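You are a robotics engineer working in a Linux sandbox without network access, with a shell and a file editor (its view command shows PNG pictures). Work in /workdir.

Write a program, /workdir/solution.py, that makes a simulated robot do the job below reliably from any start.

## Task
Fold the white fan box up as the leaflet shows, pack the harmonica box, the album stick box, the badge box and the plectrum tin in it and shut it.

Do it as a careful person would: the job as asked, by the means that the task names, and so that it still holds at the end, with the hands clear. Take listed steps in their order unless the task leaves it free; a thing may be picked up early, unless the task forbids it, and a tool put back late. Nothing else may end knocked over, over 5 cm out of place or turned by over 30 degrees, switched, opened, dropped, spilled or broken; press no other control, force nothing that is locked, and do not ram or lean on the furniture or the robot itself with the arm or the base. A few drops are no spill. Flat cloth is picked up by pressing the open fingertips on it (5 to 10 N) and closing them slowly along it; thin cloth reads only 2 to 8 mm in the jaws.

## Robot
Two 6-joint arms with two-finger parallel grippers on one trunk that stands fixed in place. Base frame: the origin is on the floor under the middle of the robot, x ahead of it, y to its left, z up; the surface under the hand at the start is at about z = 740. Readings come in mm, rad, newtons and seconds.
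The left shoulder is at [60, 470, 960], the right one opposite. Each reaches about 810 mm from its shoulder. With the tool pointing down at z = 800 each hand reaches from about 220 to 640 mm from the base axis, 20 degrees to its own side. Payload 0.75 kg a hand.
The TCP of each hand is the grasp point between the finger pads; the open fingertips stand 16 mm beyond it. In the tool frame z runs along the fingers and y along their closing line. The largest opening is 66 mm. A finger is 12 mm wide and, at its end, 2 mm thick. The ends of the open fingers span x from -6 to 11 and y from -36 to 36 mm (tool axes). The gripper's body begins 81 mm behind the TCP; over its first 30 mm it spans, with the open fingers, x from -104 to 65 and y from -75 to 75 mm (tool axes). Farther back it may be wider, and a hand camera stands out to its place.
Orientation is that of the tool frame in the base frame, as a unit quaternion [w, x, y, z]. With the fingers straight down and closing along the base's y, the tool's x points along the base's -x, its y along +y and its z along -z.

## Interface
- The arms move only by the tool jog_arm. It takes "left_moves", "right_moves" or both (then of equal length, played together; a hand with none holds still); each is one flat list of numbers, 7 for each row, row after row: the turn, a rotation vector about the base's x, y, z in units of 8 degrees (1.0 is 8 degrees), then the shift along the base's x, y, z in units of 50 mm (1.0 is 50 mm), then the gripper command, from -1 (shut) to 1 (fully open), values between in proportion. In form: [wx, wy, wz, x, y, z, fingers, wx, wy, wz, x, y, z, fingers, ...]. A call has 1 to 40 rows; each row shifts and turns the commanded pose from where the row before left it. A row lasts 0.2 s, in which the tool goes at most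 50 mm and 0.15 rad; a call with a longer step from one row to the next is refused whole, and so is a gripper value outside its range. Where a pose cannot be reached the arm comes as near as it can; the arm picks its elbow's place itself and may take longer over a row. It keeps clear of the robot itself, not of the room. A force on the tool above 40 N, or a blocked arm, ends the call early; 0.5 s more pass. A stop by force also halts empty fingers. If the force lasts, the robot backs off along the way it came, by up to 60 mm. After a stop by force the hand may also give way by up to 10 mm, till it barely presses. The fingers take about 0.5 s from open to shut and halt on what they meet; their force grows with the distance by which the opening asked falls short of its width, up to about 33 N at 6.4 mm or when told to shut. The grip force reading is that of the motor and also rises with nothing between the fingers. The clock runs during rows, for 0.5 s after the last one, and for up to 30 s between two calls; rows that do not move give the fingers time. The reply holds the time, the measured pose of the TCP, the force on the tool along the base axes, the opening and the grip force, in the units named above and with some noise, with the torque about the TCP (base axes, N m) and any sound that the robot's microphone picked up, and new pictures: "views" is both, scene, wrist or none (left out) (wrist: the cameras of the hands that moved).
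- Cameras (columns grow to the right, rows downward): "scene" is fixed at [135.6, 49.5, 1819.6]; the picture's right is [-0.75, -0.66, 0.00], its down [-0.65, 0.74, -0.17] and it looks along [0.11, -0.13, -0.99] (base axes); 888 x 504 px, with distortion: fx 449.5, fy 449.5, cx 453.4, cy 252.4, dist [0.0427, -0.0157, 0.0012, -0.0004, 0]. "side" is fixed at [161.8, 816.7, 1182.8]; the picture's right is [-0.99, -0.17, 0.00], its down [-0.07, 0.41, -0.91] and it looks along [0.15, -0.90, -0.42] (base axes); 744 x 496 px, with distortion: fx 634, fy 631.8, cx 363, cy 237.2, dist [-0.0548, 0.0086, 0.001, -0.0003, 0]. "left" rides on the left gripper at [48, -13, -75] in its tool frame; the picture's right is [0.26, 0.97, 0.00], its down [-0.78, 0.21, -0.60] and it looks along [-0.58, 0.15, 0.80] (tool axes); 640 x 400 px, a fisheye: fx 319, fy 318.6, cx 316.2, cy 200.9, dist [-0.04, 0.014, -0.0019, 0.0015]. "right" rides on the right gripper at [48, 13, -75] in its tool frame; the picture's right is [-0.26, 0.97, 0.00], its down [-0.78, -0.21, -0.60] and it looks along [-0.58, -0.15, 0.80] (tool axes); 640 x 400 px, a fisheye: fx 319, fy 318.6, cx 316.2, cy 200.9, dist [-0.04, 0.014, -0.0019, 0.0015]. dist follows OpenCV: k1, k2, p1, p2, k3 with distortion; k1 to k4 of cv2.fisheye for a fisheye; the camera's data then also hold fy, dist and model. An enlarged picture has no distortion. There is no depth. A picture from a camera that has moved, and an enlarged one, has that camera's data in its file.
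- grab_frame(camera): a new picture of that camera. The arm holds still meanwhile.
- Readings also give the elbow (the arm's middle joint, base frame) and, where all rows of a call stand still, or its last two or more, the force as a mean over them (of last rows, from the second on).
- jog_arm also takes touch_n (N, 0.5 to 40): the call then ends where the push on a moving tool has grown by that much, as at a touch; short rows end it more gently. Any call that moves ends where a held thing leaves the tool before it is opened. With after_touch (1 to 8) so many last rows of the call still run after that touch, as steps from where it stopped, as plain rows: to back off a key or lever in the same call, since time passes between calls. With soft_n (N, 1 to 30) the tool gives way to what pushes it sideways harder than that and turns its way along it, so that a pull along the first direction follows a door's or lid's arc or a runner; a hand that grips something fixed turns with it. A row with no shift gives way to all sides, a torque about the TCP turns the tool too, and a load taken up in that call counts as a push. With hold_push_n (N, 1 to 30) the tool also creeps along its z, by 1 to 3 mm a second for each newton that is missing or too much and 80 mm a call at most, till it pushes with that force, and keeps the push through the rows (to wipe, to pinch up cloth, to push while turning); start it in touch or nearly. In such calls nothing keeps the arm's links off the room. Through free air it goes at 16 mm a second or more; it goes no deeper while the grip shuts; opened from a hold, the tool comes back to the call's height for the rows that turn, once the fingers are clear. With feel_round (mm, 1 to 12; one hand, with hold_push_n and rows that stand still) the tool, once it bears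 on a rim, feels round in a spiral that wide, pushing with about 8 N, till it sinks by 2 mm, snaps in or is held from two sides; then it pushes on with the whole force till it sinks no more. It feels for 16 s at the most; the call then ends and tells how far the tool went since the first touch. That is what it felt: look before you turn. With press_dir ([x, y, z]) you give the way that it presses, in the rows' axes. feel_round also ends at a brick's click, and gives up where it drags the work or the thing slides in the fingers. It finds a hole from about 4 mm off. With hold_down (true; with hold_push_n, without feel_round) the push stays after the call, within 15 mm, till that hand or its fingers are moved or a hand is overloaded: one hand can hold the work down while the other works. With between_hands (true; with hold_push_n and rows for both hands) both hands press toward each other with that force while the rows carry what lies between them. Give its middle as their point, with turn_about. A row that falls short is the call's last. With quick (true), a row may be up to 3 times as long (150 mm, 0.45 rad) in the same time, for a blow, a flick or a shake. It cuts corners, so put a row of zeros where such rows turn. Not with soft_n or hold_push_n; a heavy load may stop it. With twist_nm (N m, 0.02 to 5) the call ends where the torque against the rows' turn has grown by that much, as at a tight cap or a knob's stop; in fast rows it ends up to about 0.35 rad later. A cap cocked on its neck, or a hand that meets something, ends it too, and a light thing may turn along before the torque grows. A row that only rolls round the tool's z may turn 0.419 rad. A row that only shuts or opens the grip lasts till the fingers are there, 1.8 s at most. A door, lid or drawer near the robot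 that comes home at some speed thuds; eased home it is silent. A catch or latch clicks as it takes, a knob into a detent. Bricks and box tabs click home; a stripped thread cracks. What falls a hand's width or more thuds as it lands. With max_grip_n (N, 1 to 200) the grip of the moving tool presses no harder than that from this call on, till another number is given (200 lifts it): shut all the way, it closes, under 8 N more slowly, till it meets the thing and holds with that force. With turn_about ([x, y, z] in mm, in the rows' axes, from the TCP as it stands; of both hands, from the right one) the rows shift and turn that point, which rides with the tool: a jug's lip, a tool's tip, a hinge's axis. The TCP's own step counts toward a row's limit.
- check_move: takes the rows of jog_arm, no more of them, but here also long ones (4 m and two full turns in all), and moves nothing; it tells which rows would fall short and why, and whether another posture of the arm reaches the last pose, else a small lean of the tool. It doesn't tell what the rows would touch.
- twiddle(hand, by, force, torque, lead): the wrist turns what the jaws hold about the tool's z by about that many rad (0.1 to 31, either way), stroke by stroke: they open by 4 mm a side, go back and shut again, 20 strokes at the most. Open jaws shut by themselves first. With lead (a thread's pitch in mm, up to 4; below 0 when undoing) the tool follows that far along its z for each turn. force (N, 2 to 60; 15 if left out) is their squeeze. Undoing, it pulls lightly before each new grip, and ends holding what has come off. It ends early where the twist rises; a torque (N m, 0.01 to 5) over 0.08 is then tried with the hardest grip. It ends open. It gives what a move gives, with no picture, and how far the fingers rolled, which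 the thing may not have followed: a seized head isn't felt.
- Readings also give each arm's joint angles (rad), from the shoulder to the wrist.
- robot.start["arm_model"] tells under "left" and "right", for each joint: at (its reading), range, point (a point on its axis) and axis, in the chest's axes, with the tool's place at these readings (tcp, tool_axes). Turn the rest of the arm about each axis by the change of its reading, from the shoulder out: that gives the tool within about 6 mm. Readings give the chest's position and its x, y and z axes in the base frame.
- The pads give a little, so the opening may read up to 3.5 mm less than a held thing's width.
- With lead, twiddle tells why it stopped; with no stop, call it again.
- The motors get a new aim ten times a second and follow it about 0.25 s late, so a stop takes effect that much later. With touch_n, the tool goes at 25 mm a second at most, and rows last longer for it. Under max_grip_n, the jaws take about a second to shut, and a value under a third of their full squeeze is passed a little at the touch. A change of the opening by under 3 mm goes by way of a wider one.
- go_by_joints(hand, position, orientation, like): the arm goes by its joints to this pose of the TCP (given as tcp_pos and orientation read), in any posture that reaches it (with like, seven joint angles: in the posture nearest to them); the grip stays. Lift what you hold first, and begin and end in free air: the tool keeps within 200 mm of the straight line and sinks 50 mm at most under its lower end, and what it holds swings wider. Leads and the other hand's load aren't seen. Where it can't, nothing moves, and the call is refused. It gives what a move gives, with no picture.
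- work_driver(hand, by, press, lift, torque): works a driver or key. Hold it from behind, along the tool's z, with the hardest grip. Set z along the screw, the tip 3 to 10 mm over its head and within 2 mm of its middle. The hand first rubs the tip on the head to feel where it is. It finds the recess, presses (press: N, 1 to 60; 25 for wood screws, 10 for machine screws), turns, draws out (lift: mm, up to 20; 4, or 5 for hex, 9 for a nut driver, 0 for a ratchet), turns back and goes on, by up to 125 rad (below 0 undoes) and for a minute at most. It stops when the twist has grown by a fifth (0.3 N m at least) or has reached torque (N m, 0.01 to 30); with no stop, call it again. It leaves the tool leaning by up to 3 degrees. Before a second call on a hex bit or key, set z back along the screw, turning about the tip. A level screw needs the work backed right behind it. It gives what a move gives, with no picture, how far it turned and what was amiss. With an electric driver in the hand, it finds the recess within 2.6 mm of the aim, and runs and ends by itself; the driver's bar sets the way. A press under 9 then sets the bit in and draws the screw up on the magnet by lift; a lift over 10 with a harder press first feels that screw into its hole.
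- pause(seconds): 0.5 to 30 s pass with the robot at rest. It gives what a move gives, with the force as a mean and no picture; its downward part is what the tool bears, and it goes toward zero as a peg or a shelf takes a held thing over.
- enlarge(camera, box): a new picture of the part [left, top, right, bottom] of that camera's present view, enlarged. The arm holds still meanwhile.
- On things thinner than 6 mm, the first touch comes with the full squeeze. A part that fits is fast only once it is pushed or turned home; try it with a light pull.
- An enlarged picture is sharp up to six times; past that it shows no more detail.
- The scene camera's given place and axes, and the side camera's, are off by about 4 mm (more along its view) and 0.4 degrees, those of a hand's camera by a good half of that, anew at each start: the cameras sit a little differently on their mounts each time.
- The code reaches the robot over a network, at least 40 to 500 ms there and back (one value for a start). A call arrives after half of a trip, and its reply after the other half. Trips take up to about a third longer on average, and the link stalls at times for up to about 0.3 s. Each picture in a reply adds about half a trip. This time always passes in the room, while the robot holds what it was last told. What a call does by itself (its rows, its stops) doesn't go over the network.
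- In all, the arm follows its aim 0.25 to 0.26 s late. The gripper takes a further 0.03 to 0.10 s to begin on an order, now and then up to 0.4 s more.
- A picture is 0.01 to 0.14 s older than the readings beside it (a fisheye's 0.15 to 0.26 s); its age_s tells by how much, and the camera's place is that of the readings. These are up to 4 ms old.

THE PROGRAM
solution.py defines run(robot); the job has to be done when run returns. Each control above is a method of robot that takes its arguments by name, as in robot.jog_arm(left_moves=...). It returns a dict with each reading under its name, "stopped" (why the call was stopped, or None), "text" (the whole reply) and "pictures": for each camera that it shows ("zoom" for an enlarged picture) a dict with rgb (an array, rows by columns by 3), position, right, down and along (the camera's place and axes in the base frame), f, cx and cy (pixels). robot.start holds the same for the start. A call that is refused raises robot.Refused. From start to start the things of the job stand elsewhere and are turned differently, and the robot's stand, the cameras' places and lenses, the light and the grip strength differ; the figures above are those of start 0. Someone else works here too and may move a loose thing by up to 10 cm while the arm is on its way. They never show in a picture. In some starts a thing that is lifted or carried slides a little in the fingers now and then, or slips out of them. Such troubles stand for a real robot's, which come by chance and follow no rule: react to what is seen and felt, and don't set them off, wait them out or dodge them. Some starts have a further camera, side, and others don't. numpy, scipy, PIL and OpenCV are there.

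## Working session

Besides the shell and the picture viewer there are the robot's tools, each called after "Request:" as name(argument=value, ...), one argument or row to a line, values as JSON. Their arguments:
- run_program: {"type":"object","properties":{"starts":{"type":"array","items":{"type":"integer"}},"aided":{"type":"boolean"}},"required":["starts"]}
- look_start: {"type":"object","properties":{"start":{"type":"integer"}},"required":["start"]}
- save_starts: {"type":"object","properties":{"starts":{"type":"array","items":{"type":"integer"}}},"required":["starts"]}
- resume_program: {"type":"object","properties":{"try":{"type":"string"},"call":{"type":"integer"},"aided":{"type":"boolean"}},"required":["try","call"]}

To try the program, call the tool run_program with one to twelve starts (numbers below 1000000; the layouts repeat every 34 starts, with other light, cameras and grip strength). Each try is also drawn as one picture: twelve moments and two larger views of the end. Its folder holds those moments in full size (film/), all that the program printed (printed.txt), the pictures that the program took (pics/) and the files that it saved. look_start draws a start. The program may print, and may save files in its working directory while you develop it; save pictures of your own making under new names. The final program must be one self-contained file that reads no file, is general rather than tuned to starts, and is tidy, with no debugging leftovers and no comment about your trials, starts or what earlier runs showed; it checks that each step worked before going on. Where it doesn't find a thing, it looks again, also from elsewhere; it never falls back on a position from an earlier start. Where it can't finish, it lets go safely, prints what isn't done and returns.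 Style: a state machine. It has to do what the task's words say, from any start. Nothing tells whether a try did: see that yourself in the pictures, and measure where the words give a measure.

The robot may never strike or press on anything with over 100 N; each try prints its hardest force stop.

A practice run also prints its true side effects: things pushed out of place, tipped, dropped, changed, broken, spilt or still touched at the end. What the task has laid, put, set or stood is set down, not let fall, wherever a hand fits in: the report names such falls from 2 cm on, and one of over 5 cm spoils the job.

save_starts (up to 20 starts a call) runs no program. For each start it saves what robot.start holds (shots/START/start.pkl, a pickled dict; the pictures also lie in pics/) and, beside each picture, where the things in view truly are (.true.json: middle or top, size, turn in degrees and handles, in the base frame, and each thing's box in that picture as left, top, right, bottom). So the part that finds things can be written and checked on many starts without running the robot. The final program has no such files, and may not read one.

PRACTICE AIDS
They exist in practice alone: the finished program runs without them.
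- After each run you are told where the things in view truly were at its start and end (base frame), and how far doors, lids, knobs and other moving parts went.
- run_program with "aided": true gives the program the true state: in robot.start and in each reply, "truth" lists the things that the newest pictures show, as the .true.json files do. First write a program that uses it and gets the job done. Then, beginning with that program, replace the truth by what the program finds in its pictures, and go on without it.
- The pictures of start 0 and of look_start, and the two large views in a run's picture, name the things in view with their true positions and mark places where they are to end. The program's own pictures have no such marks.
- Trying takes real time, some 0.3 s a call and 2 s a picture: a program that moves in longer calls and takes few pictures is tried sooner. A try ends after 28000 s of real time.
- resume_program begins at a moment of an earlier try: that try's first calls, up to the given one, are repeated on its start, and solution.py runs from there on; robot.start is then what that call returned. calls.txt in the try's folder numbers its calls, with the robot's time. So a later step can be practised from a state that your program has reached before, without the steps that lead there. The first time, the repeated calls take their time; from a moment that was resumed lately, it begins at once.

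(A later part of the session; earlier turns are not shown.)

View /tmp/s1.png

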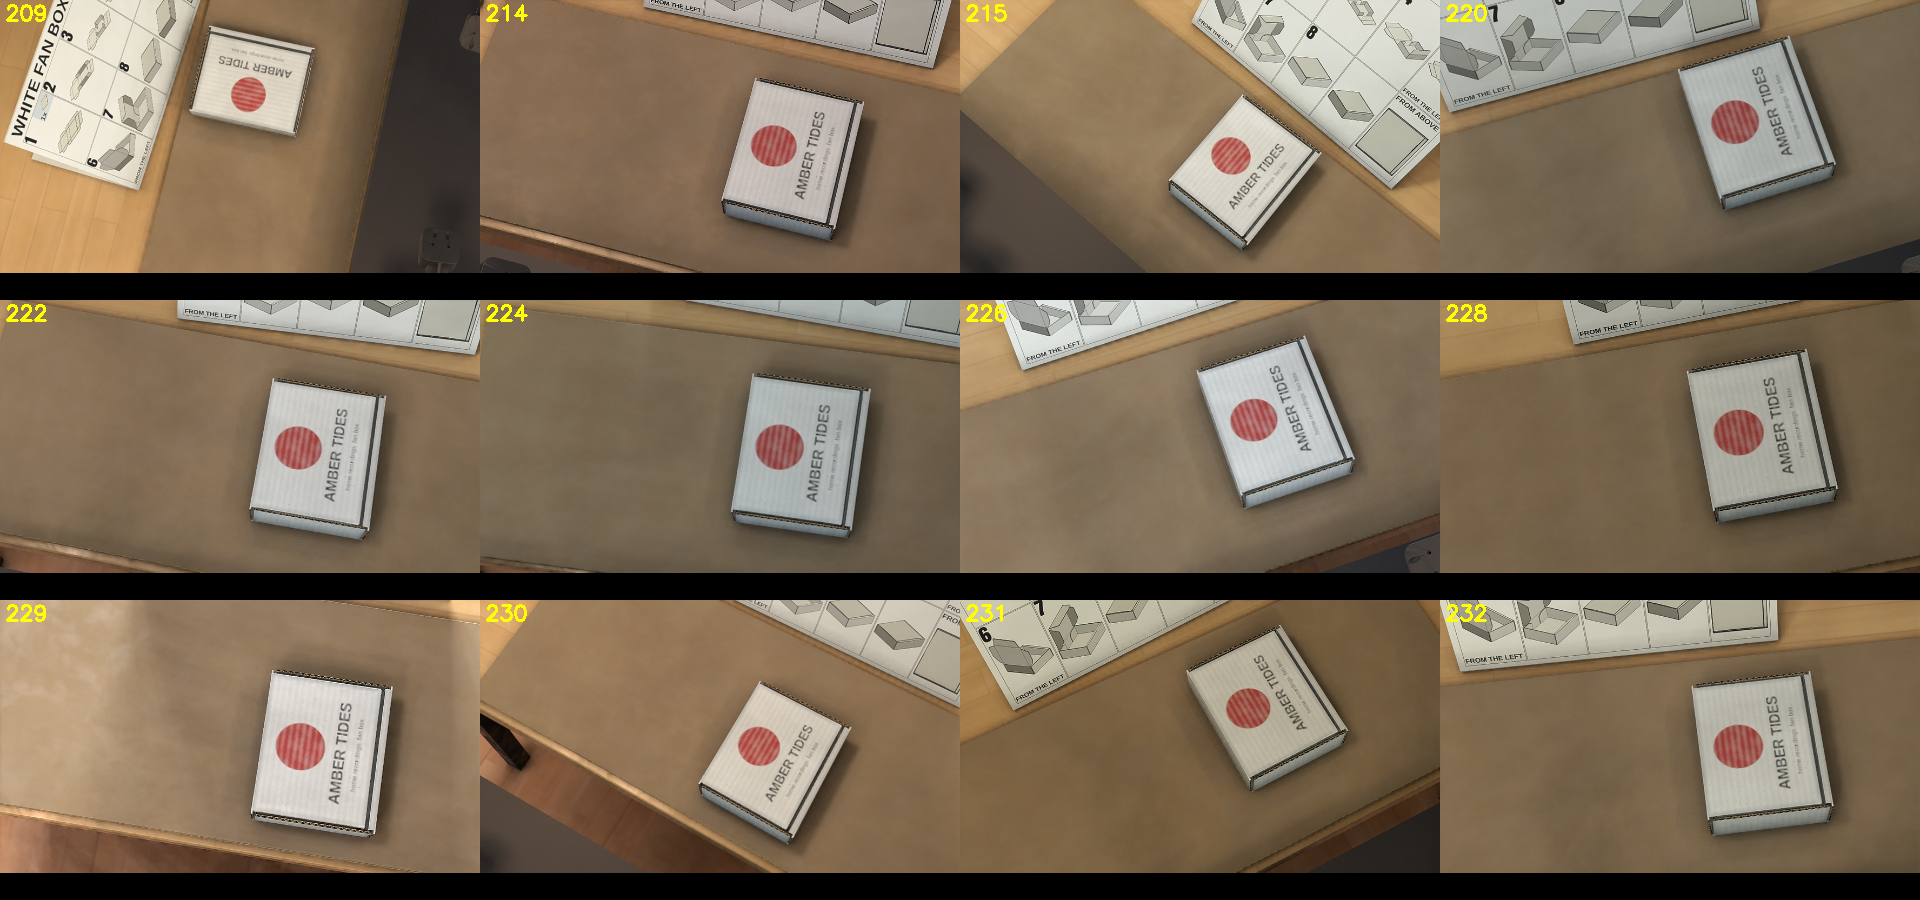

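View /workdir/runs/080_start222/film.png

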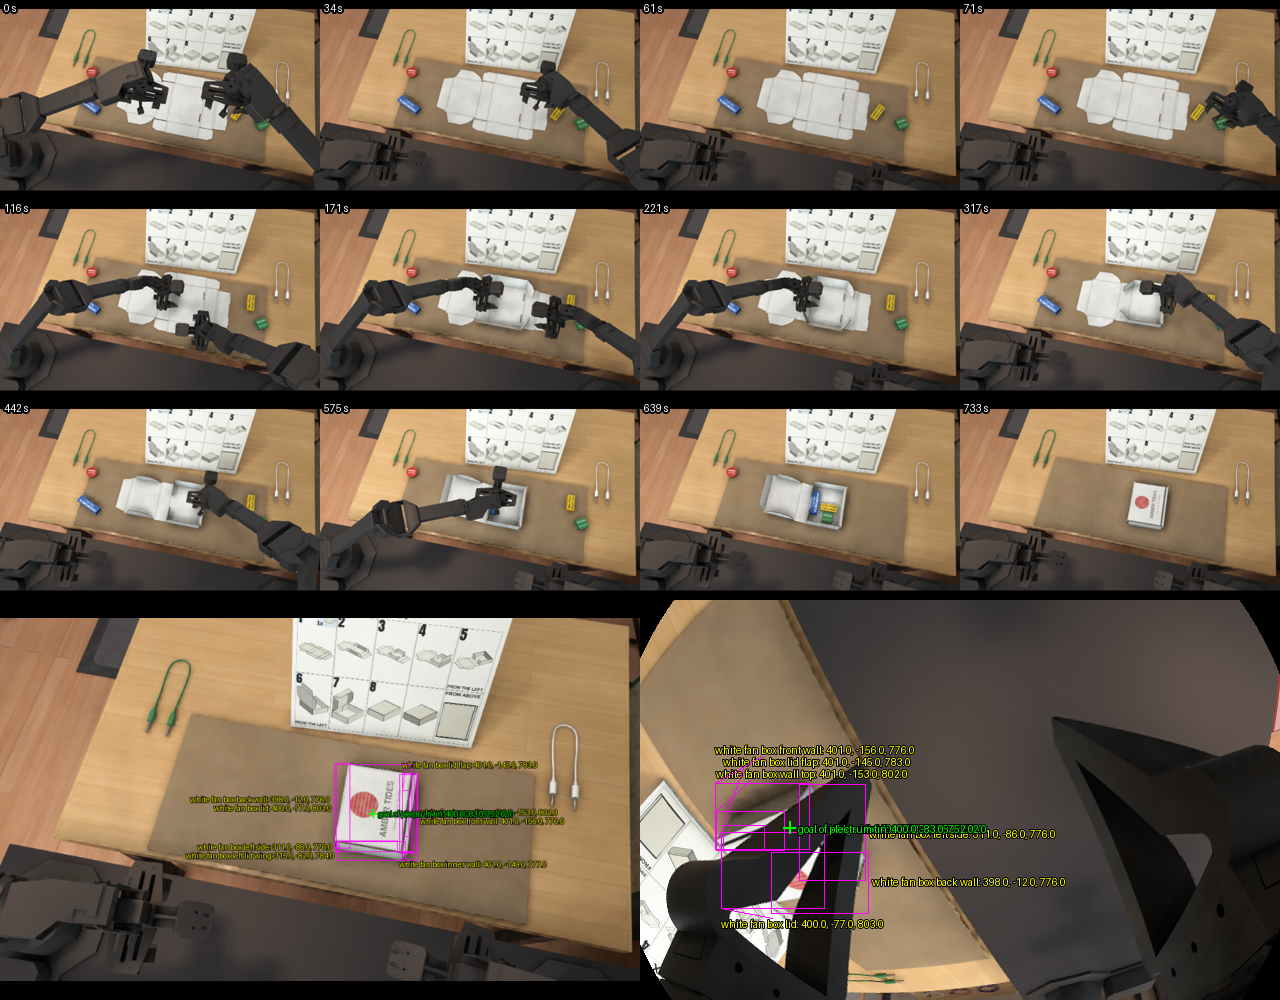

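```bash
cd /workdir && cmp solution.py dev/final080.py && echo "identical to the tested file" && python3 -m py_compile solution.py && wc -l solution.py && echo "--- imports / file access:" && grep -nE "^(import|from) |open\(|imwrite|imread|pickle|np\.load|np\.save|truth" solution.py; echo "--- mentions of trials:"; grep -niE "#.*(start [0-9]|run [0-9]|trial|debug|earlier run)" solution.py; echo "--- head:"; sed -n 1,40p solution.py
```

```text
identical to the tested file
2033 solution.py
--- imports / file access:
7:import re
8:from collections import Counter, defaultdict
9:from dataclasses import dataclass, field, replace
10:from itertools import product
12:import cv2
13:import numpy as np
14:from scipy.optimize import least_squares
15:from scipy.spatial.transform import Rotation
--- mentions of trials:
--- head:
"""Fold the white fan box, pack the four things into it and shut it.

Lengths are in mm, forces in N, angles in degrees unless a name says otherwise.
The box frame has its origin under the middle of the box's floor, X pointing
away from the robot, Y toward the lid and Z up.
"""
import re
from collections import Counter, defaultdict
from dataclasses import dataclass, field, replace
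from itertools import product

import cv2
import numpy as np
from scipy.optimize import least_squares
from scipy.spatial.transform import Rotation

X, Y, Z = np.eye(3)
ZERO = np.zeros(3)
HANDS = ("left", "right")
SIDES = (1, -1)                 # of the box: away from the robot, and toward it
OTHER = {"left": "right", "right": "left"}
OPEN = 66.0                     # widest opening of the jaws
TIP = 16.0                      # fingertips beyond the TCP
JOINTS = [0, 1, 3, 4, 5, 6]     # the joints that move, among the seven that are read


class Fault(Exception):
    """A step did not have the effect that it should have."""


# ---------------------------------------------------------------- geometry

def vec(*values):
    return np.array(values, float)


def norm(v):
    return float(np.linalg.norm(v))
```

```bash
cd /workdir && ls; d=$(find . -maxdepth 3 -type d -name '080*' | head -20); echo "$d"; for f in $(find . -maxdepth 4 -name printed.txt -path '*080*' | sort); do echo "== $f"; tail -n 4 "$f"; done
```

```text
__pycache__
dev
pics
runs
shots
solution.py
src
start0
tools
./runs/080_start232
./runs/080_start230
./runs/080_start214
./runs/080_start226
./runs/080_start222
./runs/080_start229
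./runs/080_start220
./runs/080_start228
./runs/080_start231
./runs/080_start215
./runs/080_start209
./runs/080_start224
== ./runs/080_start209/printed.txt
The box is folded, packed and shut.
== ./runs/080_start214/printed.txt
The box is folded, packed and shut.
== ./runs/080_start215/printed.txt
The box is folded, packed and shut.
== ./runs/080_start220/printed.txt
The box is folded, packed and shut.
== ./runs/080_start222/printed.txt
pack: the harmonica box does not come down where it should
The box is folded, packed and shut.
== ./runs/080_start224/printed.txt
The box is folded, packed and shut.
== ./runs/080_start226/printed.txt
The box is folded, packed and shut.
== ./runs/080_start228/printed.txt
The box is folded, packed and shut.
== ./runs/080_start229/printed.txt
The box is folded, packed and shut.
== ./runs/080_start230/printed.txt
roll: the inner wall does not go down past the ears
The box is folded, packed and shut.
== ./runs/080_start231/printed.txt
The box is folded, packed and shut.
== ./runs/080_start232/printed.txt
pack: the badge box is not squarely between the fingers
The box is folded, packed and shut.
```

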